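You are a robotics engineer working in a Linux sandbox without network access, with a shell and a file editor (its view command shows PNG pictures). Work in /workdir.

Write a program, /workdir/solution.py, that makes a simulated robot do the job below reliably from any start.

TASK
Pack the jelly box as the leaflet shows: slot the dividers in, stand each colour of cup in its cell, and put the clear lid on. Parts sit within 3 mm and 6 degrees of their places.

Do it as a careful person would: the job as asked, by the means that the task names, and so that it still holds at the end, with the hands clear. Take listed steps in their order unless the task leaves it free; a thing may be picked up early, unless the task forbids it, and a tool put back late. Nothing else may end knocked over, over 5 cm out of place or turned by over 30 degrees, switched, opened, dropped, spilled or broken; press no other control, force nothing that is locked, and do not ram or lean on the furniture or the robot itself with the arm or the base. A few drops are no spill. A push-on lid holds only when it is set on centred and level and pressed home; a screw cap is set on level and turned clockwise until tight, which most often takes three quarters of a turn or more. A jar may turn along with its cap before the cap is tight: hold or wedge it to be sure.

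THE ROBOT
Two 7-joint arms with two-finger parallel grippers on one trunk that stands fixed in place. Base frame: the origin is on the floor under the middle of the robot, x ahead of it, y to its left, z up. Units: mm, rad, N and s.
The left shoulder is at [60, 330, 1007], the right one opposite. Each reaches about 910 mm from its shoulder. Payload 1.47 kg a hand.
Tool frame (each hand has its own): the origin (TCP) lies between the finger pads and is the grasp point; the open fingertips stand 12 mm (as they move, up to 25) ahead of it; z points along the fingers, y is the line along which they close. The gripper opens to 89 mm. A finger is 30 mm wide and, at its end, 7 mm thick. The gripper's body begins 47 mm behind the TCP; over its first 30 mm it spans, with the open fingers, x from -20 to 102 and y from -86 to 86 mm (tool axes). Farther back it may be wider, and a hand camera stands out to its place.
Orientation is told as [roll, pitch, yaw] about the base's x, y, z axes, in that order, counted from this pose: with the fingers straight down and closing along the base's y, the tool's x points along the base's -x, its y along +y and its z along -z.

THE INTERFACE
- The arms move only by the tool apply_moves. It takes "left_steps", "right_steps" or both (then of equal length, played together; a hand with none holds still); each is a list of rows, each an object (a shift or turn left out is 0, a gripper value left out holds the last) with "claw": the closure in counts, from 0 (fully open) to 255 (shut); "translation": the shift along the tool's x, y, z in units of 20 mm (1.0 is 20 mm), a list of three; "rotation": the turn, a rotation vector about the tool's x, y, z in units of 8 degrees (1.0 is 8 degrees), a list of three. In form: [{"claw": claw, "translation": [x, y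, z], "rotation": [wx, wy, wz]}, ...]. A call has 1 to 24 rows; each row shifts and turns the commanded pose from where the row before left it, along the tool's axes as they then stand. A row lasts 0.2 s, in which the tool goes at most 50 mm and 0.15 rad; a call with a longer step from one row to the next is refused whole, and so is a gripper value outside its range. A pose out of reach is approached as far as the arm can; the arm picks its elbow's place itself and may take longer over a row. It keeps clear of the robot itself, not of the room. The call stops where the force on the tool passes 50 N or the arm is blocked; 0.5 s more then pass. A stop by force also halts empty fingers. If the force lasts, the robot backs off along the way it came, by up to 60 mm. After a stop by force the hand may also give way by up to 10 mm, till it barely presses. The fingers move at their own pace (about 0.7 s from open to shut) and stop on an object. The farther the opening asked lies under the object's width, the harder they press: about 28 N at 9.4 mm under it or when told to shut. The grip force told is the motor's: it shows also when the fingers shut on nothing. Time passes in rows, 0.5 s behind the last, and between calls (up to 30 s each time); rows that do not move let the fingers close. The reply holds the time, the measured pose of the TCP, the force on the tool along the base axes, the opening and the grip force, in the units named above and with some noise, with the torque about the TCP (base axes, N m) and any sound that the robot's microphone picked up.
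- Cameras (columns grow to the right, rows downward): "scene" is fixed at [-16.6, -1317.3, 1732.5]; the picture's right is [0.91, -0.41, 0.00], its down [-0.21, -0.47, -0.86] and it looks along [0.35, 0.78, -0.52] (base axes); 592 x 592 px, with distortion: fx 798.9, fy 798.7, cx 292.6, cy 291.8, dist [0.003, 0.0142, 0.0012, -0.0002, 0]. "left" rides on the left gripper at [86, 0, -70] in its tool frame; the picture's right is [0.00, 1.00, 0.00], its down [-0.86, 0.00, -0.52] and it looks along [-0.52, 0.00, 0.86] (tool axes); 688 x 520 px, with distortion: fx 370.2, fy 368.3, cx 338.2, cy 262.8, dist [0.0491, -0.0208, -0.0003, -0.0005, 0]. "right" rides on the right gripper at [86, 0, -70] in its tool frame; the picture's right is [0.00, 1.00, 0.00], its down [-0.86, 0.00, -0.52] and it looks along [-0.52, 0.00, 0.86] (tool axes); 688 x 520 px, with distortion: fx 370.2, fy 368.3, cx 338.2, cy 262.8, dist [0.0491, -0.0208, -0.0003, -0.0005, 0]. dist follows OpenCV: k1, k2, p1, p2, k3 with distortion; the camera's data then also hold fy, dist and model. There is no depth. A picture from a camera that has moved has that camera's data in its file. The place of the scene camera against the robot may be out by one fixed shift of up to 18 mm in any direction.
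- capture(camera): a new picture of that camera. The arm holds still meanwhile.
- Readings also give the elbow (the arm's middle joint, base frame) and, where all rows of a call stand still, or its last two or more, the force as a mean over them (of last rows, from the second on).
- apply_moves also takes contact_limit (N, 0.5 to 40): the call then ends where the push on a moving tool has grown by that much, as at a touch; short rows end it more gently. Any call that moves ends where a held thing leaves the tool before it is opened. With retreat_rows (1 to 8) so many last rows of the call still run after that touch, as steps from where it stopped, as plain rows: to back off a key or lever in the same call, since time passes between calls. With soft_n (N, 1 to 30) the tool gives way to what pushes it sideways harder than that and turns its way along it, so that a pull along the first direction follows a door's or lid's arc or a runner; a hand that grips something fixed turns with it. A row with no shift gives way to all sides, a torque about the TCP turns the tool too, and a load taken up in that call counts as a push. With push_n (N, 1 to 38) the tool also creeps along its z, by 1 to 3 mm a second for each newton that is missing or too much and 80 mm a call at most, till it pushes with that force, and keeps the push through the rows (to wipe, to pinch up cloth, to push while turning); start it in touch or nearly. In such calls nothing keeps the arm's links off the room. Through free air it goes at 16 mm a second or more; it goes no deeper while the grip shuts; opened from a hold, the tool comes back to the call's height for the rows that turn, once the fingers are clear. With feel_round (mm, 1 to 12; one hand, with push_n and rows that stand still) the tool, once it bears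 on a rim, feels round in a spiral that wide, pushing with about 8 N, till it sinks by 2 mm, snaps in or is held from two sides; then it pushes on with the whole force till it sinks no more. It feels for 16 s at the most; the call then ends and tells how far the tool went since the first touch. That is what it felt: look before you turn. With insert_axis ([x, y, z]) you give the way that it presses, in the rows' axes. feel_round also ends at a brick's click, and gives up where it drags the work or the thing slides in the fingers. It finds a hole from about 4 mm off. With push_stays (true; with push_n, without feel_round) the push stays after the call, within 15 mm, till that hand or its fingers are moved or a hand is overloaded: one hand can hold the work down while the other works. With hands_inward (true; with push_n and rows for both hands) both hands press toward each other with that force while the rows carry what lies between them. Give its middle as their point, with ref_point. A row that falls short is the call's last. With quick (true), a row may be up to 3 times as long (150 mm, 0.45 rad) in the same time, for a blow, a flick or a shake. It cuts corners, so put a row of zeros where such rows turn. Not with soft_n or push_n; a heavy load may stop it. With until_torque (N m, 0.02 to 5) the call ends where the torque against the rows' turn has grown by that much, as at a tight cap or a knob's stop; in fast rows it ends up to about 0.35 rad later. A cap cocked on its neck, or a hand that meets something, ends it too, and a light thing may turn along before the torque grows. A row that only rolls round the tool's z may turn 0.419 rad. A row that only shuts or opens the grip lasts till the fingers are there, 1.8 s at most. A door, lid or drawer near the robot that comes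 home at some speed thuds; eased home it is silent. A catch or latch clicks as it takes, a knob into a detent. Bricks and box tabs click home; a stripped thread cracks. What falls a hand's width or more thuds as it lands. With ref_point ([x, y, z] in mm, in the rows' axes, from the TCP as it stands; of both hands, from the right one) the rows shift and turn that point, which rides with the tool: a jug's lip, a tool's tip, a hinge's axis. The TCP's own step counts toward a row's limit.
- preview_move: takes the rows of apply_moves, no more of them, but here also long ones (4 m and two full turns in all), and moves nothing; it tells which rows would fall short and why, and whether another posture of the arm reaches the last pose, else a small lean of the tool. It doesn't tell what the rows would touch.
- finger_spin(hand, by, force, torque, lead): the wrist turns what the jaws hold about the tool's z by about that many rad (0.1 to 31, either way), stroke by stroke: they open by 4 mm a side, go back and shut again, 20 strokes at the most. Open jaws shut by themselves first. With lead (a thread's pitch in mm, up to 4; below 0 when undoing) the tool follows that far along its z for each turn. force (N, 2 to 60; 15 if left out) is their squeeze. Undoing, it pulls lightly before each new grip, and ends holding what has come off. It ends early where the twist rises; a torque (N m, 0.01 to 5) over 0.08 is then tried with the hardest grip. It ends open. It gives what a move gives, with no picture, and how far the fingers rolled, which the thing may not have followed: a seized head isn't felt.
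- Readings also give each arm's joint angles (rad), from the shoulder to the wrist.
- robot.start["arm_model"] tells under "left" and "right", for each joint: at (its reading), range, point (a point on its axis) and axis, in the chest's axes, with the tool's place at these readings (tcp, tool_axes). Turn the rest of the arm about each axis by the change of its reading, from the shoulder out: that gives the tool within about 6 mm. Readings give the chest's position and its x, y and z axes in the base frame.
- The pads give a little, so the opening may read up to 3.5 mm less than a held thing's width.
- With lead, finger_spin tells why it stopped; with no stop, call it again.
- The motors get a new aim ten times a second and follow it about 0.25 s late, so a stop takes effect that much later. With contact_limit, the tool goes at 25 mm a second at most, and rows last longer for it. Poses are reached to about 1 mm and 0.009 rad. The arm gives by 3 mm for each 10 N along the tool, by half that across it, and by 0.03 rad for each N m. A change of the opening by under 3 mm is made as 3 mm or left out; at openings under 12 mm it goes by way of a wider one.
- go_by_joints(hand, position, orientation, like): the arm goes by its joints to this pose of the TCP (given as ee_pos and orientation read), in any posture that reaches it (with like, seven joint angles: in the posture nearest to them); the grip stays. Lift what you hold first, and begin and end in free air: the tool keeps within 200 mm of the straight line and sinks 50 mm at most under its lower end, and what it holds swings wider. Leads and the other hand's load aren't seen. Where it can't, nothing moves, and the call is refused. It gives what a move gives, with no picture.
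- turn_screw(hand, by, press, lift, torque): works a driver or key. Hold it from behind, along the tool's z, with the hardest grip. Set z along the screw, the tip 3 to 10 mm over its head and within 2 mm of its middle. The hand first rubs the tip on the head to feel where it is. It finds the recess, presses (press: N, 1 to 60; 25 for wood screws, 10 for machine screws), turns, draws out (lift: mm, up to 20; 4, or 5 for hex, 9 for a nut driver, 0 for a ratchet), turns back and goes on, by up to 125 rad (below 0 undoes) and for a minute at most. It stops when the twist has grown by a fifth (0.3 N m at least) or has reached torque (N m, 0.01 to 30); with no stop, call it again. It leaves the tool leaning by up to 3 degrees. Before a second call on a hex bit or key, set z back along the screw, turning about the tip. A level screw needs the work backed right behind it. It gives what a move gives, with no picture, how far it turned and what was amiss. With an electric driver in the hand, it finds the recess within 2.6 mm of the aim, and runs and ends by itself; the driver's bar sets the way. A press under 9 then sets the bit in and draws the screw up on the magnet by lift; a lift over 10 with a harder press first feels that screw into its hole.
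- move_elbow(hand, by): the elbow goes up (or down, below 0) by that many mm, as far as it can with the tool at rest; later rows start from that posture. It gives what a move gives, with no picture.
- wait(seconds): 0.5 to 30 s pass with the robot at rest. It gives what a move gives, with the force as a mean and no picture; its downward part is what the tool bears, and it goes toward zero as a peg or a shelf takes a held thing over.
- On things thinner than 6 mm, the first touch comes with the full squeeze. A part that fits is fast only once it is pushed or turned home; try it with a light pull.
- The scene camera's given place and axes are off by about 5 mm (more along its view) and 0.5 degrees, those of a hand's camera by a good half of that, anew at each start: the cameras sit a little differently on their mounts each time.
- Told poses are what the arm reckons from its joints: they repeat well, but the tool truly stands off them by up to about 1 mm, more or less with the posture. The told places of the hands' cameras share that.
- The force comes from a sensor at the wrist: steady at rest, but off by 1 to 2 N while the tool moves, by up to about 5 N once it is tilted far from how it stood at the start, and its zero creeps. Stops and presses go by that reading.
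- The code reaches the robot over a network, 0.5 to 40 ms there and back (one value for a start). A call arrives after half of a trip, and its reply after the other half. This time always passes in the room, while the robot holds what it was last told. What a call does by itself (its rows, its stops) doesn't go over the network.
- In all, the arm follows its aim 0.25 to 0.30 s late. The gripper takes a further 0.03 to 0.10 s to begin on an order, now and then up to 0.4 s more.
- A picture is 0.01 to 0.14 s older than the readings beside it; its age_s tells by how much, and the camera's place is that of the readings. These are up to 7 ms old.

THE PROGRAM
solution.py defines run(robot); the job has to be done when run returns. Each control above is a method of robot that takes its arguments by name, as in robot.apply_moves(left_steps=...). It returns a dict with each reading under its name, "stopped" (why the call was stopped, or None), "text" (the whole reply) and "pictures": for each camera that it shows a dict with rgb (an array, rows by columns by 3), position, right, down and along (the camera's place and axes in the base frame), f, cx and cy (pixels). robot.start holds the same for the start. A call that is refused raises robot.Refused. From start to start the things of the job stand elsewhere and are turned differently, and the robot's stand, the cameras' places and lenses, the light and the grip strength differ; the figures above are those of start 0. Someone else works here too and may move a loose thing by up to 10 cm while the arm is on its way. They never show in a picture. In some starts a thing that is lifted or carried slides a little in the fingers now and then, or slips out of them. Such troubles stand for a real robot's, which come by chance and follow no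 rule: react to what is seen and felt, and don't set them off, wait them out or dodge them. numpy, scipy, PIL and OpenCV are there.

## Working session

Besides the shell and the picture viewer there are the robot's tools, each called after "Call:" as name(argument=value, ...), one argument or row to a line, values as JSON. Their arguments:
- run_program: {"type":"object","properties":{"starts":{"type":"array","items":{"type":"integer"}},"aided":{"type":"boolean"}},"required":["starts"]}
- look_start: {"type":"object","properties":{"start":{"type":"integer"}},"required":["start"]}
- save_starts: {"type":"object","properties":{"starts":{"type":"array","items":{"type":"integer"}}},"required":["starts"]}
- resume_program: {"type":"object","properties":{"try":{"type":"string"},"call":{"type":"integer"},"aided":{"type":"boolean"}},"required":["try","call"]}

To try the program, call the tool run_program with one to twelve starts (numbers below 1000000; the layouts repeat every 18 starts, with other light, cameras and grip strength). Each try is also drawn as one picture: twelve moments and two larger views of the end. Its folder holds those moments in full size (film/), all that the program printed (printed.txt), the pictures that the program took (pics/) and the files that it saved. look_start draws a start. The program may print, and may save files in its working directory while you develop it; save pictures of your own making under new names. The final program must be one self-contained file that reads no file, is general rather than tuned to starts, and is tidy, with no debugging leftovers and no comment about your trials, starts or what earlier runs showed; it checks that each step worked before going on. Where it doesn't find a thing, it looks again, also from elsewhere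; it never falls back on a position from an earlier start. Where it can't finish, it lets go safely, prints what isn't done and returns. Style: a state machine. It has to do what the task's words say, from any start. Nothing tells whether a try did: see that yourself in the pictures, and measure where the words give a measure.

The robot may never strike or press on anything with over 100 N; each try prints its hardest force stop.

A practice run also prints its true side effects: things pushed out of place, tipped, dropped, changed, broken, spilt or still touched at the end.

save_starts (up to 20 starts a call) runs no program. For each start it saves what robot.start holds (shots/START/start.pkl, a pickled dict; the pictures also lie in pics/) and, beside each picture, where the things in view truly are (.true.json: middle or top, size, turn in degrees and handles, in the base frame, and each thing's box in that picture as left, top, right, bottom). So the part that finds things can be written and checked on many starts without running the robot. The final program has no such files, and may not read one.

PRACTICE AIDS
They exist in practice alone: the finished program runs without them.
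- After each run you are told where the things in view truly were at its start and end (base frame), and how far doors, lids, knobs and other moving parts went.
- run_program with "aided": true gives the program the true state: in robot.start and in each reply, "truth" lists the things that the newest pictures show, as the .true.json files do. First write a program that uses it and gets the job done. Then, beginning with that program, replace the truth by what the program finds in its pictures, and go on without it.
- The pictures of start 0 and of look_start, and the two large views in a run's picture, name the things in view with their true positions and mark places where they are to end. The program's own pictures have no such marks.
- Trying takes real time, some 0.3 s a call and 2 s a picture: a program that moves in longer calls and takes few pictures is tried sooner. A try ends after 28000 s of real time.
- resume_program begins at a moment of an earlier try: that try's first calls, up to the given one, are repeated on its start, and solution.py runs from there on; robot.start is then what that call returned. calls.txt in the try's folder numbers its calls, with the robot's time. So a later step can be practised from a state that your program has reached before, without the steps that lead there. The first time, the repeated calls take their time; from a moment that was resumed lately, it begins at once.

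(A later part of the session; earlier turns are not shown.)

```bash
cd /workdir && sed -n 838,862p solution.py; echo ......; sed -n 1130,1640p solution.py
```

```text
    def grips(self):
        """By the rim from above."""
        grips = []
        for lean in range(-36, 37, 12):
            aside = -np.clip(lean * 0.4, -7, 7)
            grips.append(Grip(abs(lean), UP * 44.5, 0, lean, depth_for(10.5, lean, aside), aside, 37, 47, 32, 44))
        return grips

    def other_grips(self):
        """From the side or by the foot, for cups that have fallen over."""
        grips = []
        for lean, z, width, cost in ((68, 40, 37, 40), (58, 40, 37, 42), (48, 40, 37, 52), (84, 36, 37, 60),
                                     (104, 20, 35, 70), (120, 14, 33, 80), (135, 14, 33, 90), (148, 12, 32, 110), (135, 8, 31, 115)):
            for sign in (1, -1):
                for depth, aside, extra in ((10, 0, 0), (9, 7, 5), (9, -7, 5), (7, 0, 10)):
                    grips.append(Grip(cost + extra, UP * z, 0, sign * lean, depth, aside, width, width + 10, width - 5, width + 9))
        return grips

    def refit(self, pictures, hiding):
        if self.tilt() < 0.3:
            pose, _ = best_shift(pictures, self, self.pose, grid(12, 2.0, (-8, -4, 0, 4, 8)), 3.0, hiding)
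            pose, _ = best_shift(pictures, self, pose, grid(2.5, 0.8, (-2, 0, 2)), 1.5, hiding)
            return fit_outline(pictures, self, pose, (2, 2, 2, 0, 0, 0), (3, 2), hiding)
        pose, _ = best_shift(pictures, self, self.pose, grid(12, 2.0), 4.0, hiding)
......
    while names:
        found = []
        for name in sorted(set(names)):
            flanks = [(-0.3, patterns[name][0][1] + [0, side, 0]) for side in (-6, 6)]
            for score, x, y, yaw in view.matches(lines, patterns[name] + flanks)[:2]:
                divider = Divider(flat(x, y, foot, yaw), name)
                fit = fit_outline(pictures, divider, divider.pose, (4, 2, 2, 0, 0, 2), (4, 3))
                found.append((score * fit.share, Divider(fit.pose, name)))
        score, divider = max(found, key=lambda pair: pair[0])
        if score < 0.6:
            return
        names.remove(divider.name)
        lines[divider.distance(view.points - UP) < 3] = 0
        yield divider


def white_spaces(pictures, points, known):
    """How much each point looks like a thin white line, and how pale, in the pictures that show it clear of known things."""
    blocks = [(middle, half + 2) for thing in known for middle, half in placed(thing.pose, thing.blocks)]
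    sums = 0.0
    for picture in pictures:
        colours, clear = picture.smooth * picture.camera.gains, 1.0 - (picture.fingers | picture.mask(blocks))
        line = white_lines(whiteness(colours)) * ramp(blueness(colours), 0.05, -0.03)
        image = np.float32(np.dstack([line * clear, pallor(colours) * clear, clear]))
        sums = sums + cv2.remap(image, np.float32(picture.project(points)).reshape(len(points), -1, 2), None, cv2.INTER_LINEAR)
    return (sums[..., :2] / (sums[..., 2:] + 1.5)).reshape(-1, 2).T.reshape(2, *points.shape[:-1])


def breed(space, seeds, parts, sway):
    """Breeds random poses till a pattern fits a space best. Gives score and pose; all lengths count in cells.

    parts: (weight, xs, ys, zs) of the pattern's lattices. sway: how freely it turns about each of its axes."""
    chance = np.random.default_rng(0)
    lattices = [np.stack(np.meshgrid(*spans), -1).reshape(-1, 3) for _, *spans in parts]
    weights = np.concatenate([np.full(len(lattice), part[0] / len(lattice)) for part, lattice in zip(parts, lattices)])
    poses = np.c_[chance.choice(seeds, 8000), chance.uniform(-1, 1, (8000, 3)) * [1.6 * (sway[0] > 0), 0.25, 1.6]]
    for spread in np.geomspace(3, 0.15, 16):
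        spots = Rotation.from_euler("xyz", poses[:, 3:]).as_matrix() @ np.vstack(lattices).T + poses[:, :3, None]
        scores = ndimage.map_coordinates(space, spots.transpose(1, 0, 2), order=1, mode="nearest") @ weights
        best = poses[np.argsort(-scores)[:80]]
        jolts = chance.normal(0, spread, (1500, 6)) * (chance.random((1500, 6)) < 0.5) * np.r_[1, 1, 1, sway]
        poses = np.vstack([best, chance.choice(best, 1500) + jolts])
    return scores.max(), frame(best[0, :3], Rotation.from_euler("xyz", best[0, 3:]).as_matrix())


def find_dropped_divider(pictures, room, name):
    """A divider anywhere on the board: on edge it shows as a white line in the air, lying down as a pale strip."""
    board, step = room.board, 3.0
    corner = board.pose @ frame(-np.r_[board.half + 30, 6])
    cells = np.moveaxis(np.indices((*((board.half + 30) * 2 / step).astype(int), 30)), 0, -1)
    points = carry(corner, cells * step)
    lines, strips = white_spaces(pictures, points, [thing for thing in room.things if isinstance(thing, Divider)])
    lines[points[..., 2] < board.top() + 20] = 0
    boxed = room.box.near(points, 0)
    lines[boxed] *= room.box.distance(points[boxed]) > 4.5
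    end, found = Divider.LENGTHS[name] / 2 / step, []
    along, ends = np.linspace(1 - end, end - 1, 14), [-end - 1.5, end + 1.5]
    line = [(1, along, [0], [5]), (-0.6, along, [-2, 2], [5]), (-0.6, ends, [0], [5])]
    strip = [(1, along, [0], [-4, -1, 1, 4]), (-0.4, along, [0], [-6.3, 6.3]), (-0.4, along, [-2, 2], [-4, 4]),
             (-0.4, ends, [0], [-3, 0, 3])]
    for fallen, space, parts in ((False, lines, line), (True, strips, strip)):
        seeds = cells[(space > 0.5) & (board.inset(points) > 0)] - [0, 0, 5 * (not fallen)]
        if len(seeds):
            score, pose = breed(space, seeds, parts, (fallen / 4, 1 / end, 1 / end))
            divider = Divider(corner @ frame(pose[:3, 3] * step, pose[:3, :3]) @ frame(-UP * 15), name)
            if divider.tilt() > np.pi / 2:
                divider.pose = divider.pose @ divider.OVERTURN
            if divider.fallen():
                fit = divider.fit_fallen(pictures, divider.pose, (5, 4, 3), room.covers())
            else:
                fit = fit_outline(pictures, divider, divider.pose, (3, 3, 3, 0, 2, 2), (5, 4, 3), room.covers())
            found.append((score * fit.share, Divider(fit.pose, name)))
    return [divider for score, divider in sorted(found, key=lambda pair: pair[0])[-1:] if score > 0.2]


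def find_cups(pictures, board, box, seated):
    """Makes up two cups of each colour with those already seated: first those whose labels plainly face up."""
    cups = [thing for thing in seated if isinstance(thing, Cup)]

    def missing(colour):
        return sum(cup.colour == colour for cup in cups) < 2

    def unclaimed(point):
        return board.inset(point) > -150 and all(np.linalg.norm((point - cup.middle())[:2]) > 20 for cup in cups)

    def admit(found, least):
        for score, cup in sorted(found, key=lambda pair: -pair[0]):
            if score > least and missing(cup.colour) and unclaimed(cup.middle()):
                cups.append(cup)

    tops, sides = [TopView(pictures, board.top() + height) for height in (Cup.height, 14)]
    admit([labelled_cup(pictures, spot, board, box) for spot in filter(unclaimed, tops.peaks(tops.discs(Cup.label), 0.77))], 0.5)
    for colour in filter(missing, COLOURS):
        patches = ndimage.gaussian_filter(np.maximum(tops.like(colour), sides.like(colour)), 3)
        spots = list(filter(unclaimed, sides.peaks(patches, 0.12)))[:8]
        admit([cup_at(pictures, colour, spot, board, box) for spot in spots], 0.6)
    return [cup for cup in cups if cup not in seated]


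def showing(pictures, spot):
    return [picture for picture in pictures if picture.shows(picture.project(spot[None]))[0]]


def ground_at(spot, board, box):
    """The height on which a thing would lie at a spot."""
    return board.top() + FLOOR * box.holds(spot) if board.inset(spot) > 0 else board.pose[2, 3]


def best_cup(pictures, colour, poses, reach):
    """How well a cup near one of the poses explains the pictures, and that cup."""
    found = []
    for pose in poses:
        pose, score = best_shift(pictures, Cup(pose, colour), pose, grid(reach, 3.0), 2.5)
        cup = Cup(pose, colour)
        filling = cup.fillings(pictures)[colour]
        found.append((score * (ramp(filling, 0.02, 0.12) if cup.tilt() < 0.3 else ramp(filling, 0.1, 0.4)), cup))
    return max(found, key=lambda pair: pair[0])


def labelled_cup(pictures, spot, board, box):
    pictures, pose = showing(pictures, spot), flat(*spot[:2], ground_at(spot, board, box))
    fillings = Cup(pose, COLOURS[0]).fillings(pictures)
    return best_cup(pictures, max(fillings, key=fillings.get), [pose], 3)


def cup_at(pictures, colour, spot, board, box):
    x, y, level = *spot[:2], ground_at(spot, board, box)
    levels = (level, level + Divider.height) if box.holds(spot) else (level,)
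    poses = [flat(x, y, level), frame((x, y, level + Cup.height), turn([np.pi, 0, 0]))]
    poses += [Cup.lying(x, y, level, heading) for level in levels for heading in np.radians(np.arange(0, 360, 22.5))]
    return best_cup(showing(pictures, spot), colour, poses, 15)


# ---------------------------------------------------------------- driving an arm

class Arm:
    def __init__(self, robot, side):
        start = robot.start
        self.robot, self.side = robot, side
        self.linkage = Linkage(start["arm_model"][side], frame(start["chest position"], np.array(start["chest axes"]).T))
        self.outward = np.sign(self.linkage.shoulder[1])
        self.parking = frame((300, 520 * self.outward, 1080), pointing(np.radians(75) * self.outward))
        self.grip, self.load, self.load_pose = None, None, None
        self.parked, self.asked = False, 0.0
        self._read(start)
        self.camera = Camera(inverse(self.pose) @ Picture.told_pose(start["pictures"][side]))

    def _read(self, reply):
        def own(name):
            return np.array(reply[f"{self.side}_{name}"], float)

        self.pose = frame(own("ee_pos"), Rotation.from_euler("xyz", own("orientation")).as_matrix() @ TOOL_DOWN)
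        self.joints, self.wrench = own("joint angles"), np.r_[own("ft_force"), 1000 * own("wrist_torque")]
        self.opening, self.squeeze = float(own("opening")), float(own("finger_force"))
        self.stopped = reply.get("stopped")
        if self.load is not None and not self.holds():
            raise Setback(f"the {self.load.name} has slipped out of the fingers")

    def _rows(self, rows, **limits):
        self._read(self.robot.apply_moves(**{self.side + "_steps": rows}, **limits))

    def glide(self, goal, pace=20.0, **limits):
        """Goes straight to a pose, pace mm a row. Tells whether it got through without a stop."""
        way, spin = goal[:3, 3] - self.pose[:3, 3], turn_vector(self.pose[:3, :3].T @ goal[:3, :3])
        count = int(max(np.linalg.norm(way) / pace, np.linalg.norm(spin) / 0.08)) + 1
        rows = [{"translation": (way @ self.pose[:3, :3] @ turn(spin * k / count) / count / 20).tolist(),
                 "rotation": (np.degrees(spin) / count / 8).tolist()} for k in range(count)]
        for first in range(0, count, 24):
            self._rows(rows[first:first + 24], **limits)
            if self.stopped:
                return False
        return True

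    def weigh(self):
        """The force (N) and the torque (N mm) on the tool at rest."""
        self._rows([{}] * 3)
        return self.wrench

    def lower(self, goal, force, free):
        """Goes down toward a pose. Gives what the tool bears more than in free air where it is held up, or else None.

        A long thing that catches at its far end swings in the fingers under little force, so the torque counts too."""
        def burden():
            return max(self.wrench[2] - free[2], np.hypot(*(self.wrench - free)[3:5]) / 130) / force

        while not self.glide(goal, 2.0 if force < 8 else 3.0, contact_limit=force) or burden() > 0.6:
            for _ in range(4):
                self.rise(-0.7)
                self.weigh()
                if burden() > 0.6:
                    return self.wrench - free
            if self.pose[2, 3] < goal[2, 3] + 1:
                break
        return None

    def rise(self, height, pace=15.0):
        return self.glide(shifted(self.pose, UP * height), pace)

    def swing(self, joints):
        """Goes to a posture by the joints."""
        pose = self.linkage.forward(joints)[0][0]
        self.parked = False
        self._read(self.robot.go_by_joints(
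            hand=self.side, position=pose[:3, 3].tolist(), like=joints.tolist(),
            orientation=Rotation.from_matrix(pose[:3, :3] @ TOOL_DOWN).as_euler("xyz").tolist()))
        if self.stopped:
            raise Setback(f"the {self.side} arm was stopped: {self.stopped}")

    def set_opening(self, width):
        self.asked = width
        self._rows([{"claw": int(np.clip(round((88.9 - width) / 0.35), 0, 255))}])

    def look(self):
        self._rows([{}])
        data = self.robot.capture(camera=self.side)
        return Picture(data["pictures"][self.side], self.camera, self.pose, self.opening)

    def holds(self):
        """Whether something of the grip's width keeps the fingers from shutting as far as they were asked to."""
        return max(self.asked + 1.3, self.grip.width - 6) < self.opening < self.grip.width + 4 and self.asked < self.grip.width

    def carried(self):
        """The held thing, at the place where it is now."""
        self.load.pose = self.pose @ self.load_pose
        return self.load


# ---------------------------------------------------------------- room to move

HAND_BODY = [block((-30, 30), (-50, 50), (-100, -55)), block((-39, 39), (-50, 50), (-180, -100)),
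             block((-60, -38), (-30, 30), (-128, -85)), block((70, 107), (-22, 22), (-108, -58)),
             block((35, 75), (-22, 22), (-135, -95)), block((-45, 45), (-45, 45), (-250, -180))]
AMPLE = 15.0


def hand_skin(opening):
    """Points on the hand, and the room that each must keep."""
    fingers = finger_blocks(opening)
    parts = [(block_skin(fingers[0::3], 7.6), 1.5), (block_skin(fingers[1::3], 11.5), 1.5),
             (block_skin(fingers[2::3], 20), 5.0), (block_skin(HAND_BODY, 25), 9.0)]
    return np.vstack([points for points, _ in parts]), np.concatenate([np.full(len(points), room) for points, room in parts])


class Clutter:
    """Distances from whatever the depth maps show, other than the things of the job."""

    STEP = 4.0

    def __init__(self, points, level, known):
        """known: which points lie over ground where all things are known by their shapes."""
        points[known & (points[:, 2] < level + 110), 2] = level
        points = points[points[:, 2] > level - 40]
        self.corner = np.r_[WORK_AREA[0], level - 12]
        shape = np.r_[(WORK_AREA[1] + [100, 0] - WORK_AREA[0]) / self.STEP, 110].astype(int)
        cells = np.round((points[:, :2] - self.corner[:2]) / self.STEP).astype(int)
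        inside = np.all((cells >= 0) & (cells < shape[:2]), axis=1)
        heights = np.full(shape[:2], -np.inf)
        np.maximum.at(heights, tuple(cells[inside].T), points[inside, 2])
        away, nearest = ndimage.distance_transform_edt(np.isinf(heights), return_indices=True)
        self.heights = ndimage.median_filter(np.where(away * self.STEP < 80, heights[tuple(nearest)], level), 3)
        tops = np.where(self.heights > level + 11, self.heights - 4, -np.inf)
        free = self.corner[2] + self.STEP * np.arange(shape[2]) > tops[..., None]
        self.field = self.STEP * (ndimage.distance_transform_edt(free) - ndimage.distance_transform_edt(~free) + ~free)
        self.field = self.field.astype(np.float32)

    def distance(self, points):
        return ndimage.map_coordinates(self.field, ((points - self.corner) / self.STEP).T, order=1, mode="nearest")


class Room:
    """What is known of the table. Till it has been seen, all below `floor` counts as taken.

    The depth maps make the clutter look fatter than it is; where a thing is hemmed in, `leeway` mm are taken off."""

    def __init__(self, arms, floor):
        self.floor, self.clutter, self.leeway = floor, None, 0
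        self.board, self.holder, self.box, self.things = None, None, None, []
        self.arms = arms

    def solids(self):
        return [thing for thing in (self.board, self.holder, self.box, *self.things) if thing is not None]

    def map_clutter(self, points):
        known = self.box.holds(points) if self.board is None else self.board.inset(points) > -5
        for thing in (self.box, *self.things):
            near = thing.near(points, 14)
            known[near] |= thing.distance(points[near]) < 14
        self.clutter = Clutter(points, self.box.pose[2, 3], known)

    def covers(self, *ignored):
        return [cover for thing in self.solids() if thing is not self.board and thing not in ignored for cover in thing.covers()]

    def distance(self, points, ignored=()):
        """From each point to the nearest obstacle; exact up to 80 mm."""
        spots = points.reshape(-1, 3)
        nearest = spots[:, 2] - self.floor
        if self.clutter is not None:
            nearest = np.minimum(nearest, self.clutter.distance(spots) + self.leeway)
        low = np.flatnonzero(spots[:, 2] < self.floor + 180)
        for thing in self.solids():
            if thing not in ignored:
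                near = low[thing.near(spots[low], 80)]
                nearest[near] = np.minimum(nearest[near], thing.distance(spots[near]))
        return nearest.reshape(points.shape[:-1])

    def hand_room(self, arm, poses, opening, ignored=(), load=None):
        """For each tool pose, the room to spare round the hand and round the points of its load."""
        points, keep = hand_skin(opening)
        if load is not None:
            points, keep = np.vstack([points, load]), np.r_[keep, np.full(len(load), 3.0)]
        points = np.einsum("nij,kj->nki", poses[:, :3, :3], points) + poses[:, None, :3, 3]
        spare = (self.distance(points, ignored) - keep).min(1)
        for each in self.arms:
            spare = np.minimum(spare, post_distance(points - each.linkage.shoulder, 130, -1000, 120).min(1))
            if each is not arm:
                spare = np.minimum(spare, post_distance(points - each.parking[:3, 3], 140, -50, 500).min(1))
                if each.load is not None and each.load not in ignored:
                    hand = placed(each.pose, HAND_BODY + finger_blocks(each.opening))
                    spare = np.minimum(spare, (block_distance(hand, points) - keep).min(1))
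        return np.minimum(spare, AMPLE)

    def arm_room(self, arm, joints):
        """The same for the forearm in each posture."""
        links = arm.linkage.forward(joints)[1][:, 3:]
        points = np.concatenate([links[:, :-1] + share * np.diff(links, axis=1) for share in (0.25, 0.5, 0.75, 1)], 1)
        return np.minimum(self.distance(points, (self.board,)).min(1) - 65, AMPLE)


# ---------------------------------------------------------------- choosing grips, viewpoints and routes

HOVER = 65.0


def rate(room, arm, poses, opening, hover=0.0, ignored=()):
    """The cost of working at each tool pose (inf where the arm can't), and the postures `hover` mm above them."""
    poses = np.array(poses).reshape(-1, 4, 4)
    cost, joints = np.full(len(poses), np.inf), np.zeros((len(poses), 7))
    fit = np.flatnonzero((poses[:, 2, 2] < -0.3) & (np.linalg.norm(poses[:, :3, 3] - arm.linkage.shoulder, axis=1) < 950))
    spare = room.hand_room(arm, poses[fit], opening, ignored) if len(fit) else np.zeros(0)
    fit, spare = fit[spare > 0], spare[spare > 0]
    if len(fit):
        low, reached = arm.linkage.solve(poses[fit])
        joints[fit], reached_above = arm.linkage.solve(raised(poses[fit], hover), low)
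        spare = np.minimum(spare, room.arm_room(arm, low))
        strain = 25 * ramp(np.minimum(low[:, 3], joints[fit, 3]), 1.0, 0.55) + 10 * np.abs(low[:, 2])
        travel = np.abs(joints[fit] - arm.joints).max(1)
        cost[fit] = np.where(reached & reached_above & (spare > 0), strain + travel + 25 / (spare.clip(0) + 1), np.inf)
    return cost, joints


def route(room, arm, goal):
    """Postures that lead to the posture `goal` clear of the room, as low as may be."""
    load = None if arm.load is None else carry(arm.load_pose, arm.load.skin())
    ends = np.array([arm.joints, goal])
    end_poses = arm.linkage.forward(ends)[0]

    def spare(joints):
        poses = arm.linkage.forward(joints)[0]
        return np.minimum(room.hand_room(arm, poses, arm.opening, (arm.load,), load), room.arm_room(arm, joints)).min()

    needed = min(spare(ends) - 1, 10)
    for lift in (None, 0, 30, 70, 120, 200, 280):
        stops = ends
        if lift is not None:
            above = end_poses.copy()
            inward = arm.linkage.shoulder[:2] - above[:, :2, 3]
            above[:, 2, 3] = above[:, 2, 3].max() + lift
            above[:, :2, 3] += inward * np.clip(1 - 450 / np.linalg.norm(inward, axis=1, keepdims=True), 0, 1) * lift / 280
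            middle, reached = arm.linkage.solve(above, ends)
            if not reached.all():
                continue
            stops = np.array([ends[0], *middle, ends[1]])
        legs = [(a, b) for a, b in zip(stops, stops[1:]) if np.abs(b - a).max() > 0.003]
        if all(spare(np.linspace(a, b, int(np.abs(b - a).max() / 0.06) + 3)) >= needed for a, b in legs):
            stride = np.array([0.7, 0.7, 0.7, 0.7, 1.2, 1.2, 2.0])
            return [stop for a, b in legs for stop in np.linspace(a, b, int((np.abs(b - a) / stride).max()) + 2)[1:]]
    raise Setback(f"no clear way for the {arm.side} arm")


def travel(room, arm, goal):
    for joints in route(room, arm, goal):
        arm.swing(joints)


def viewpoint(room, arm, target, spot=(24, 0, 120), yaw=None, period=2 * np.pi, ignored=()):
    """A posture in which the target is in plain view at `spot` of the tool's frame, if possible with this yaw."""
    radial = target - arm.linkage.shoulder
    sideways = np.array([radial[1], -radial[0], 0]) / np.hypot(radial[0], radial[1])
    yaws = np.radians(np.arange(0, 360, 15)) + (yaw or 0.0)
    best = (np.inf, None)
    for back, tilt in ((0, 0), (0, 12), (50, 0), (0, 24), (50, 24), (0, 36), (0, -15), (50, 36), (120, 24), (120, 45)):
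        extra = abs(tilt) * 0.7 + back * 0.3
        if extra > best[0]:
            continue
        poses = np.array([frame(target, turn(sideways * np.radians(tilt)) @ pointing(each)) @ frame(-(spot + UP * back))
                          for each in yaws])
        cost, joints = rate(room, arm, poses, arm.opening)
        eyes = (poses @ arm.camera.mount)[:, :3, 3]
        sight = target + (eyes - target)[:, None] * np.linspace(0.25, 1, 16)[:, None]
        cost[room.distance(sight, ignored).min(1) < 12] = np.inf
        cost += extra + (0 if yaw is None else np.degrees(np.abs(wrap(yaws - yaw, period))))
        if cost.min() < best[0]:
            best = (cost.min(), joints[cost.argmin()])
    return best[1]


class Move:
    """One carry: the arm takes the thing with the best of some grips and brings it to one of the goals."""

    def __init__(self, cost, arm, thing, grip, grips, goals):
        self.cost, self.arm, self.thing, self.grip, self.grips, self.goals = cost, arm, thing, grip, grips, goals


def tool_poses(thing, pose, grip_pose):
    """The ways to hold a thing at a pose with a grip: one for each spin in which the thing looks the same."""
    return np.array([pose @ flat(0, 0, 0, spin) @ grip_pose for spin in thing.spins(pose)])


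def best_pose(room, arm, thing, goals, grip_pose, opening, ignored=()):
    """Cost, goal, tool pose and the posture above it for the easiest of the goals, which are (cost, pose)."""
    options = [(goal, pose) for goal in goals for pose in tool_poses(thing, goal[1], grip_pose)]
    cost, joints = rate(room, arm, [pose for _, pose in options], opening, HOVER, ignored)
    cost += [goal[0] + 20 * abs(pose[2, 1]) for goal, pose in options]
    return (cost.min(), *options[cost.argmin()], joints[cost.argmin()])


def plan_move(room, arms, thing, grips, goals):
    """The easiest way to carry a thing to one of the goals, or None."""
    best = None
    for grip in sorted(grips, key=lambda grip: grip.cost) if goals else ():
        for arm in arms:
            cost = grip.cost + 6 * arm.parked
            for poses, opening, ignored in (([(0, thing.pose)], grip.wide, ()), (goals, grip.loose, (thing,))):
                if cost < (best.cost if best else np.inf):
                    cost += best_pose(room, arm, thing, poses, grip.pose, opening, ignored)[0]
            if cost < (best.cost if best else np.inf):
                best = Move(cost, arm, thing, grip, grips, goals)
    return best


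def free_spots(room, arms, thing, footprint, berth):
    """Places on the board that have room for a footprint (points round the place), well spread: (cost, x, y).

    They leave `berth` mm more round a fallen divider, for the fingers."""
    board = room.board
    points = carry(board.pose, grid(board.half[0], 10.0, [board.height + 10]))
    points = points[board.inset(points[:, None] + footprint).min(1) > -thing.overhang]
    obstacles = [solid for solid in (*room.solids(), room.clutter) if solid is not board and solid is not thing]
    spare = np.min([[solid.distance(points + step) - berth * (isinstance(solid, Divider) and solid.fallen())
                     for solid in obstacles] for step in footprint], axis=(0, 1))
    packer = min(arms, key=lambda arm: np.linalg.norm(arm.linkage.shoulder - room.box.pose[:3, 3]))
    reach = np.linalg.norm(points[:, :2] - packer.linkage.shoulder[:2], axis=1)
    cost = np.where(spare > 10, 0.3 * (45 - spare).clip(0) + 0.3 * (reach - 620).clip(0)
                    + 0.02 * np.linalg.norm(points - thing.middle(), axis=1), np.inf)
    spots = []
    while np.isfinite(cost).any() and len(spots) < 14:
        point = points[cost.argmin()]
        spots.append((cost.min(), point[0], point[1]))
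        cost[np.linalg.norm(points - point, axis=1) < 50] = np.inf
    return spots


def resting_places(room, arms, thing, stage):
    """Goals on the board: upright at first; a cup that can't be stood up at once is laid down handily."""
    level, goals = room.board.top(), []
    if isinstance(thing, Cup):
        for cost, x, y in free_spots(room, arms, thing, ROUND[::6] * (24, 36)[stage], 30):
            poses = [Cup.lying(x, y, level, heading) for heading in np.radians(np.arange(0, 360, 30))]
            goals += [(cost, pose) for pose in (poses if stage else [flat(x, y, level)])]
    else:
        for yaw in yaw_of(room.board.pose) + np.array([0, np.pi / 2]):
            footprint = carry(flat(0, 0, 0, yaw), grid(1, 1 / 3) * thing.blocks[0][1])
            spots = free_spots(room, arms, thing, footprint, (30, 10)[stage])
            goals += [(cost, flat(x, y, level, yaw)) for cost, x, y in spots]
    return goals


def open_ground(room, arm, thing):
    """Goals to which a divider that lies flat can be dragged straight, and where its edges can be pinched."""
    if abs(thing.pose[2, 1]) < 0.95:
        return []
    goals, heading = [], flat(0, 0, 0, yaw_of(thing.pose))
    rim = carry(thing.pose, thing.skin()) * [1, 1, 0] + UP * (thing.middle()[2] + 2)
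    least = min(room.distance(rim, (thing,)).min() - 0.7, 1.5)
    for way in sorted(carry(heading, grid(1, 1 / 8) * [200, 56, 0]), key=np.linalg.norm):
        path = np.linspace(0, 1, 16)[:, None] * way
        level = np.ptp(room.distance(thing.middle() + path, (thing,))) < 2
        if level and len(goals) < 12 and room.distance(rim + path[:, None], (thing,)).min() > least:
            goal = shifted(thing.pose, way)
            poses = np.vstack([tool_poses(thing, goal, pinch.pose) for pinch in thing.pinches()])
            cost = rate(room, arm, poses, 45, HOVER, (thing,))[0].min()
            if np.isfinite(cost):
                goals.append((cost + 0.05 * np.linalg.norm(way), goal))
    return goals


def meeting_places(room, giver):
    """Goals in the air between the arms, where a divider slants with its top edge toward the other hand."""
    slant = frame(axes=turn([giver.outward * np.pi / 4, 0, 0]))
    return [(0, flat(x, 0, room.floor + 125, np.radians(yaw) * giver.outward) @ slant) for x in (460, 520) for yaw in (0, -25)]


# ---------------------------------------------------------------- the job

STEPS = ((0,), (1, 2, 3), (4, 5, 6, 7), (8, 9, 10, 11), (12,))
# how far a load may have slid down in the fingers unseen
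SLIDE = 12.5
# yaw from the direction of the reach, and where the box's middle is to lie in the tool's frame
CALIBRATION_VIEWS = ((40, (30, 0, 250)), (40, (0, 70, 170)), (40, (0, -70, 170)), (130, (0, 0, 165)),
                     (220, (0, 0, 165)), (310, (0, 0, 165)), (310, (0, 0, 130)))
```

```bash
cd /workdir && sed -n 1640,2137p solution.py
```

```text
def tool_yaw(pose):
    return np.arctan2(-pose[0, 1], pose[1, 1])


class Job:
    """The state machine: each state is a method that returns the next state, or None at the end."""

    def __init__(self, robot):
        self.robot = robot
        self.arms = [Arm(robot, "right"), Arm(robot, "left")]
        self.room = Room(self.arms, min(arm.pose[2, 3] for arm in self.arms) - 40)
        self.pairs, self.surveys, self.calibrated = [], 0, False
        self.seated, self.contents_checked = {}, False
        self.move, self.place, self.passing, self.origin, self.views, self.target = None, None, False, None, [], None
        self.nudge, self.hand_side, self.tries, self.carries, self.complaints = np.zeros(3), 1, 0, 0, []

    def run(self):
        """A refused call, or a reckoning that comes out empty or singular, is a setback like any other."""
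        state = self.survey
        while state is not None:
            try:
                state = state()
            except (Setback, self.robot.Refused, ArithmeticError, LookupError, ValueError) as setback:
                print("setback:", setback)
                self.complaints.append(str(setback))
                hopeless = len(self.complaints) > 12 or self.complaints[-4:] == [str(setback)] * 4
                state = self.give_up if hopeless else self.recover

    # ---- helpers

    def park(self, arm):
        if not arm.parked:
            travel(self.room, arm, arm.linkage.solve(arm.parking)[0][0])
            arm.parked = True

    def other(self):
        return next(arm for arm in self.arms if arm is not self.arm)

    def take_over(self, arm):
        """Makes room for an arm by parking the other."""
        self.arm = arm
        self.park(self.other())

    def look_at(self, target, **wishes):
        joints = viewpoint(self.room, self.arm, target, **wishes)
        if joints is None:
            raise Setback(f"the {self.arm.side} hand finds no place to look from")
        travel(self.room, self.arm, joints)
        return self.arm.look()

    def look_twice(self, thing, yaw, height=120):
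        """Pictures of a thing from two sides, the first one across the yaw."""
        wishes = dict(spot=(24, 0, height), period=np.pi, ignored=(thing,))
        first = self.look_at(thing.middle(), yaw=yaw + np.pi / 2, **wishes)
        return [first, self.look_at(thing.middle(), yaw=tool_yaw(first.tool) + np.pi / 2, **wishes)]

    def put_box(self, pose):
        """Notes the box's pose; what is seated in it goes along."""
        box = self.room.box
        if pose[:3, 0] @ box.pose[:3, 0] < 0:
            pose = pose @ flat(0, 0, 0, np.pi)
        for thing in self.seated.values():
            thing.pose = pose @ inverse(box.pose) @ thing.pose
        box.pose = pose

    def loose(self):
        return [thing for thing in self.room.things if thing not in self.seated.values()]

    def goal_of(self, index):
        return self.room.box.pose @ self.room.box.places()[index][1]

    def goals(self):
        return self.move.goals if self.place is None else [(0, self.goal_of(self.place))]

    def is_seated(self, thing, index, within):
        off = inverse(self.goal_of(index)) @ thing.pose
        shift = carry(off, UP * thing.height / 2) - UP * thing.height / 2
        turned = 0 if isinstance(thing, Cup) else abs(wrap(yaw_of(off), np.pi))
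        return np.hypot(*shift[:2]) < within and shift[2] < 3 and max(turned, thing.tilt()) < np.radians(4)

    # ---- states: getting to know the table

    def survey(self):
        """Each hand takes pairs of pictures over its half of the table; a repeat looks from other places."""
        self.pairs, (dx, dy, dz) = [], ((0, 0, 0), (50, 70, 0), (-20, -70, 40))[self.surveys % 3]
        self.surveys += 1
        for arm in sorted(self.arms, key=lambda arm: arm is not self.arm):
            self.take_over(arm)
            arm.set_opening(0)
            inner, outer = (-20, -270) if arm.outward < 0 else (180, 450)
            for x, y, lean in ((370, inner, 0), (560, inner, 0), (510, inner, -25),
                               (510, outer, -25), (560, outer, 0), (370, outer, 0)):
                yaws = np.radians([0, 20, -20, 40, -40])
                poses = [frame((x + dx, y + dy - 25, 1120 + dz), pointing(yaw, np.radians(lean))) for yaw in yaws]
                cost, joints = rate(self.room, arm, poses, arm.opening)
                if np.isfinite(cost).any():
                    travel(self.room, arm, joints[np.argmin(cost + 30 * np.abs(yaws))])
                    first = arm.look()
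                    arm.glide(arm.pose @ frame((0, 50, 0)), 30)
                    self.pairs.append((first, arm.look()))
        return self.recognise if self.calibrated else self.find_table

    def survey_points(self):
        return agreed_points([DepthMap(*pair) for pair in self.pairs])

    def find_table(self):
        points = self.survey_points()
        level = table_level(points) + Board.height / 2
        fit = find_box(sum(self.pairs, ()), level)
        if fit.share < 0.15:
            raise Setback("the box is not to be seen")
        self.room.box = Box(fit.pose)
        self.room.floor = level - Board.height
        self.room.map_clutter(points)
        return self.calibrate_cameras

    def calibrate_cameras(self):
        """Each hand looks at the box from all sides; the nearer one also feels how high its floor lies."""
        box = self.room.box
        nearer, farther = sorted(self.arms, key=lambda arm: np.linalg.norm(arm.linkage.shoulder - box.pose[:3, 3]))
        for arm in (nearer, farther):
            self.take_over(arm)
            reach = box.pose[:3, 3] - arm.linkage.shoulder
            pictures = [self.look_at(box.pose[:3, 3], spot=spot, yaw=np.arctan2(reach[1], reach[0]) + np.radians(yaw))
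                        for yaw, spot in CALIBRATION_VIEWS]
            if arm is nearer:
                box.pose = calibrate(pictures, box, 10)
                box.pose[2, 3] = self.feel_floor() - FLOOR
            box.pose = calibrate(pictures, box, 0)
        self.room.floor, self.calibrated = box.pose[2, 3] - Board.height, True
        return self.recognise

    def feel_floor(self):
        """The height at which the shut fingers touch the box's floor."""
        arm, start = self.arm, carry(self.room.box.pose, UP * (FLOOR + 14))
        leans, yaws = np.radians(np.meshgrid([0, 12, -12, 24, -24], np.arange(0, 360, 15))).reshape(2, -1)
        poses = [frame(start, pointing(yaw, lean)) @ frame(-UP * tip_reach(0)) for yaw, lean in zip(yaws, leans)]
        cost, joints = rate(self.room, arm, poses, 0, HOVER)
        best = np.argmin(cost + 100 * np.abs(leans))
        if np.isinf(cost[best]):
            raise Setback("the box is out of reach")
        travel(self.room, arm, joints[best])
        touched = arm.glide(poses[best], 4, contact_limit=3) and not arm.glide(shifted(poses[best], -UP * 22), 1, contact_limit=2)
        height = carry(arm.pose, hand_skin(0)[0])[:, 2].min() + 0.3 * max(arm.wrench[2], 0)
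        arm.rise(HOVER + 14)
        if not touched:
            raise Setback("the box's floor is not where it seemed to be")
        return height

    def recognise(self):
        room, pictures, seated = self.room, sum(self.pairs, ()), list(self.seated.values())
        level = room.box.pose[2, 3]
        fits = [fit_outline(pictures, room.box, pose, (4, 4, 0, 0, 0, 2), (10, 6, 4, 3))
                for pose in (room.box.pose, find_box(pictures, level).pose)]
        fit = max(fits, key=lambda fit: fit.share)
        if fit.share < 0.25:
            raise Setback("the box is not to be seen")
        self.put_box(fit.pose)
        room.board = find_board(pictures, level)
        room.holder = find_holder(pictures, room.board, room.box)
        room.things = seated + find_lid(pictures, level)
        find_dividers(pictures, room, [(name, self.goal_of(index)) for index, (name, _) in enumerate(Box.places())
                                       if index not in self.seated])
        room.things += find_cups(pictures, room.board, room.box, seated)
        room.map_clutter(self.survey_points())
        return self.choose

    # ---- states: one carry

    def open_places(self):
        """Those of the leaflet's first step that isn't done."""
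        steps = [[index for index in step if index not in self.seated] for step in STEPS]
        return next(filter(None, steps), [])

    def choose(self):
        """Picks the next carry. Strays in or on the box come first."""
        room, places, wanted = self.room, Box.places(), self.open_places()
        if not wanted:
            return self.finish
        strays = [thing for thing in self.loose() if room.box.holds(carry(thing.pose, thing.skin())).any()]
        if wanted[0] in STEPS[-1] and not self.contents_checked:
            if not strays:
                return self.check_contents
            wanted = []
        self.carries += 1
        if self.carries > 40:
            return self.give_up
        pool = strays or [thing for thing in self.loose() if any(places[index][0] == thing.name for index in wanted)]
        if not pool:
            raise Setback("not found: " + ", ".join(places[index][0] for index in wanted))
        if strays:
            wanted.sort(key=lambda index: np.linalg.norm(self.goal_of(index)[:3, 3] - strays[0].pose[:3, 3]))
        elif wanted[0] in STEPS[1]:
            wanted.sort(key=lambda index: -self.goal_of(index)[0, 3])
        if (self.plan_packing(self.arms, pool, wanted) or self.plan_resting(self.arms, pool) or self.plan_passing(pool)
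                or self.plan_dragging(pool) or self.plan_resting(self.arms, self.neighbours(pool))):
            return self.inspect
        raise Setback("no way to get hold of: " + ", ".join(thing.name for thing in pool))

    def adopt(self, plans, passing=False):
        """Takes the first plan for which there is room. A plan is a place (or None) and options for plan_move."""
        for self.room.leeway in (0, 4, 8, 12):
            for place, options in plans:
                moves = [move for move in (plan_move(self.room, *option) for option in options) if move]
                if moves:
                    self.move, self.place, self.passing = min(moves, key=lambda move: move.cost), place, passing
                    return True
        self.room.leeway = 0
        return False

    def plan_packing(self, arms, pool, wanted):
        """Straight into the box."""
        return self.adopt([(index, [(arms, thing, thing.grips(), [(0, self.goal_of(index))])
                                    for thing in pool if thing.name == Box.places()[index][0]]) for index in wanted])

    def plan_resting(self, arms, pool):
        """To a place on the board where it is handier or out of the way."""
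        return self.adopt([(None, [(arms, thing, thing.grips() + thing.other_grips(),
                                    resting_places(self.room, self.arms, thing, stage))])
                           for stage in range(2) for thing in pool])

    def plan_passing(self, pool):
        """A divider that lies flat is taken by its edges and handed to the other hand."""
        return self.adopt([(None, [([arm], thing, thing.pinches(), meeting_places(self.room, arm)) for arm in self.arms])
                           for thing in pool if isinstance(thing, Divider)], passing=True)

    def plan_dragging(self, pool):
        """One that is hemmed in is first dragged into the open."""
        return self.adopt([(None, [([arm], thing, thing.presses(), open_ground(self.room, arm, thing)) for arm in self.arms])
                           for thing in pool if isinstance(thing, Divider)])

    def neighbours(self, pool):
        """The loose things that may be in the fingers' way and haven't been moved yet, nearest first."""
        skin = np.vstack([carry(thing.pose, thing.skin()) for thing in pool])
        gaps = {thing: thing.distance(skin).min() for thing in self.loose() if thing not in pool and not thing.moved}
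        return sorted([thing for thing in gaps if gaps[thing] < 35], key=gaps.get)

    def sees(self, thing, pictures):
        """Corrects a thing's pose from close pictures, if all of them show it there."""
        fit = thing.refit(pictures, self.room.covers(thing))
        if fit.share < 0.35 or np.any(fit.hits < 0.27 * fit.seen):
            return False
        thing.pose = fit.pose
        return True

    def measure(self, thing, pictures):
        if not self.sees(thing, pictures):
            raise Setback(f"the {thing.name} is not where it was")

    def inspect(self):
        """Measures the thing from near by and plans again with what that shows."""
        room, thing = self.room, self.move.thing
        self.take_over(self.move.arm)
        self.arm.set_opening(self.move.grip.wide)
        self.views = self.look_twice(thing, yaw_of(thing.pose) if not isinstance(thing, Cup) or thing.tilt() > 0.3
                                     else tool_yaw(self.arm.pose) + np.pi / 2)
        if isinstance(thing, Cup) and not self.sees(thing, self.views):
            score, cup = cup_at(self.views, thing.colour, thing.middle(), room.board, room.box)
            if score > 0.5:
                thing.pose = cup.pose
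        self.measure(thing, self.views)
        if isinstance(thing, Divider) and thing.fallen():
            thing.find_top(self.views)
        if self.place is not None and self.is_seated(thing, self.place, 5.0) and self.confirm(thing, self.views):
            return self.choose
        self.move = plan_move(room, [self.arm], thing, self.move.grips, self.goals())
        if self.move is None:
            return self.choose
        return self.drag if isinstance(self.move.grip, Press) else self.grasp

    def drag(self):
        arm, thing, grip = self.arm, self.move.thing, self.move.grip
        _, _, pose, above = best_pose(self.room, arm, thing, [(0, thing.pose)], grip.pose, 0)
        _, (_, goal), _, _ = best_pose(self.room, arm, thing, self.move.goals, grip.pose, 0, (thing,))
        travel(self.room, arm, above)
        touched = arm.lower(raised(pose, -9), 3, arm.weigh()) is not None and arm.pose[2, 3] < pose[2, 3] + 3
        if touched:
            arm.glide(shifted(arm.pose, (goal - thing.pose)[:3, 3]), 4, push_n=4)
            thing.pose = goal
        arm.rise(HOVER, 8)
        if not touched:
            raise Setback(f"the fingers missed the {thing.name}")
        return self.choose

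    def grasp(self):
        """Comes down on the thing, with a last look on the way unless the other hand holds it, and shuts the fingers."""
        arm, thing, grip = self.arm, self.move.thing, self.move.grip
        _, _, pose, above = best_pose(self.room, arm, thing, [(0, thing.pose)], grip.pose, grip.wide)
        travel(self.room, arm, above)
        if self.other().load is None:
            self.measure(thing, self.views + [arm.look()])
        pose = min(tool_poses(thing, thing.pose, grip.pose), key=lambda option: gap_between(option, pose)[1])
        free = arm.weigh()
        clear = all(arm.lower(raised(pose, height), 4, free) is None for height in (36, 20, 0))
        if isinstance(grip, Pinch) and (not clear or arm.lower(raised(pose, -6), 2.5, free) is not None):
            pose = raised(pose, np.clip(arm.pose[2, 3] + grip.clearance - pose[2, 3], -4, 4))
        miss, arm.grip = (inverse(arm.pose) @ pose)[:3, 3], grip
        if np.hypot(*miss[:2]) < 2.5 and miss[2] < 2.5:
            arm.set_opening(grip.tight)
            if arm.squeeze < 7 and grip.tight:
                arm.set_opening(grip.tight - 3)
        if not arm.holds():
            arm.set_opening(grip.wide)
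            arm.glide(raised(arm.pose, HOVER), 15)
            raise Setback(f"the fingers missed the {thing.name}")
        arm.load, arm.load_pose = thing, frame(miss * [1, 0, 1]) @ inverse(grip.pose)
        self.origin, self.nudge, self.tries = pose @ inverse(grip.pose), np.zeros(3), 0
        return self.lift

    def lift(self):
        """Lifts the load clear, or has the other hand let go of it."""
        giver = self.other()
        if giver.load is None:
            self.arm.rise(20, 4)
            self.arm.rise(HOVER - 20)
        else:
            giver.load, self.origin = None, None
            giver.set_opening(giver.grip.loose)
            giver.glide(raised(giver.pose, HOVER), 8)
            self.park(giver)
        return self.carry

    def hand_over(self):
        """The other hand is to take the divider by its faces."""
        thing, taker = self.arm.carried(), self.other()
        if not (self.plan_packing([taker], [thing], self.open_places()) or self.plan_resting([taker], [thing])):
            raise Setback(f"the {taker.side} hand can't take the {thing.name} over")
        self.arm = taker
        taker.set_opening(self.move.grip.wide)
        return self.grasp

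    def check_box(self, picture):
        """Corrects the box's pose from a picture. Tells whether it was still there."""
        fit = self.room.box.refit([picture], self.room.covers(self.room.box))
        if fit.share > 0.35:
            self.put_box(fit.pose)
        return fit.share > 0.35

    def measure_box(self, pictures):
        if not any([self.check_box(picture) for picture in pictures]):
            raise Setback("the box is not where it was")

    def hold_over(self, height):
        """Holds the load over its place, looks at both and aims anew. Tells whether the box is still there."""
        arm, thing = self.arm, self.move.thing
        across, self.hand_side = self.target[:3, 1], -self.hand_side
        arm.glide(shifted(self.target, UP * height + thing.aside * (self.hand_side * across + np.cross(across, UP) / 2)), 8)
        picture = arm.look()
        fit = arm.carried().refit_held(picture)
        if fit.share > 0.3:
            arm.load_pose = inverse(arm.pose) @ fit.pose
        if not self.check_box(picture):
            return False
        options = tool_poses(thing, self.goal_of(self.place), inverse(arm.load_pose))
        self.target = shifted(min(options, key=lambda pose: np.dot(gap_between(pose, self.target), (1, 100))), self.nudge)
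        if self.room.hand_room(arm, self.target[None], self.move.grip.loose, (thing,))[0] < -1:
            raise Setback(f"the {thing.name} can't be set down as it is held")
        return True

    def carry(self):
        arm, thing = self.arm, self.move.thing
        for held in (inverse(arm.load_pose), self.move.grip.pose):
            cost, _, self.target, above = best_pose(self.room, arm, thing, self.goals(), held, self.move.grip.loose, (thing,))
            if np.isfinite(cost):
                break
        else:
            raise Setback(f"the {thing.name} can't be set down as it is held")
        travel(self.room, arm, above)
        if self.passing:
            arm.glide(self.target, 15)
            return self.hand_over
        if self.place is None:
            return self.set_down
        return self.align if self.hold_over(HOVER) else self.search_box

    def align(self):
        """Looks from just over the goal till the aim stays the same."""
        for _ in range(4):
            aim = self.target
            if not self.hold_over(self.move.thing.mouth):
                return self.search_box
            if np.hypot(*(self.target - aim)[:2, 3]) < 1.2 and gap_between(self.target, aim)[1] < 0.02:
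                break
        return self.set_down

    def search_box(self):
        box = self.room.box
        self.arm.rise(HOVER - self.move.thing.mouth)
        pictures = [self.look_at(box.middle(), spot=(30, side * 60, 270)) for side in (-1, 1)]
        fit = find_box(pictures, box.pose[2, 3], box.pose[:2, 3] + [[-260], [260]], self.arm.carried().covers())
        self.tries += 3
        if fit.share < 0.35 or self.tries > 9:
            raise Setback("the box is not where it was")
        self.put_box(fit.pose)
        return self.carry

    def set_down(self):
        """Lowers the load till it bears. If it catches on the way, the torque tells where, and so which way to shift it."""
        arm, thing, borne = self.arm, self.move.thing, None
        free = arm.weigh()
        for height, force in thing.legs:
            if borne is None:
                borne = arm.lower(shifted(self.target, UP * height), force, free)
        short = arm.pose[2, 3] - self.target[2, 3]
        if short < (2 * SLIDE if self.place is None else SLIDE):
            return self.let_go
        if self.place is None:
            arm.rise(HOVER - short, 5)
            raise Setback(f"something is in the way of the {thing.name}")
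        foot = arm.carried().pose[:3, 3] - arm.pose[:3, 3]
        spot = np.cross(UP, borne[3:] - np.cross(foot, borne[:3]))
        self.nudge, self.tries = self.nudge + thing.dodge * spot / np.linalg.norm(spot), self.tries + 2
        arm.rise(thing.mouth - short, 5)
        if self.tries > 9:
            raise Setback(f"the {thing.name} doesn't go in")
        return self.align

    def let_go(self):
        arm = self.arm
        arm.load.pose, arm.load.moved = shifted(self.target, -self.nudge) @ arm.load_pose, True
        arm.load = None
        arm.set_opening(self.move.grip.loose)
        arm.rise(20, 5)
        arm.rise(HOVER - 20)
        return self.choose if self.place is None else self.verify

    def confirm(self, thing, pictures):
        """Measures the box and the thing in the same pictures, and notes the thing as seated if it is."""
        self.measure_box(pictures)
        self.measure(thing, pictures)
        if self.is_seated(thing, self.place, 2.0):
            self.seated[self.place] = thing
        return self.place in self.seated

    def verify(self):
        """Looks whether the thing sits in its place. If not, it stays loose and is taken again."""
        self.confirm(self.move.thing, self.look_twice(self.move.thing, yaw_of(self.goal_of(self.place))))
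        return self.choose

    def check_contents(self):
        """Before the lid goes on, all the cups must still sit right."""
        box = self.room.box
        pictures = self.look_twice(box, yaw_of(box.pose), 180)
        self.measure_box(pictures)
        for index in STEPS[2] + STEPS[3]:
            cup = self.seated.pop(index)
            self.measure(cup, pictures)
            if self.is_seated(cup, index, 2.4):
                self.seated[index] = cup
        self.contents_checked = len(self.seated) == STEPS[-1][0]
        box.rings = [Ring(carry(inverse(box.pose) @ cup.pose, UP * cup.height))
                     for cup in self.seated.values() if isinstance(cup, Cup) and self.contents_checked]
        return self.choose

    # ---- states: trouble and the end

    def recover(self):
        """Puts a load back where it came from, or else on the board; with empty hands, looks at the whole table afresh."""
        self.contents_checked = False
        if self.arm.load is None and self.other().load is not None:
            self.take_over(self.other())
        arm = self.arm
        if arm.load is not None and not arm.holds():
            self.room.things.remove(arm.load)
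            arm.load = None
            arm.rise(max(self.room.floor + 120 - arm.pose[2, 3], 0))
        if arm.load is None:
            return self.survey
        goals = [(-20, self.origin)] * (self.origin is not None) + resting_places(self.room, self.arms, arm.load, 0)
        self.move, self.place, self.passing = Move(0, arm, arm.load, arm.grip, [], goals), None, False
        self.nudge, self.tries = np.zeros(3), 0
        return self.carry

    def give_up(self):
        try:
            for arm in self.arms:
                if arm.load is not None:
                    arm.load = None
                    arm.glide(shifted(arm.pose, -UP * 300), 3, contact_limit=3)
                    arm.set_opening(arm.grip.loose)
                    arm.rise(HOVER)
            for arm in self.arms:
                self.park(arm)
        except (Setback, self.robot.Refused) as setback:
            print("setback:", setback)
        print("Not done:", ", ".join(name for index, (name, _) in enumerate(Box.places()) if index not in self.seated))

    def finish(self):
        for arm in self.arms:
            self.park(arm)
        print("The box is packed and the lid is on.")


def run(robot):
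    Job(robot).run()
```

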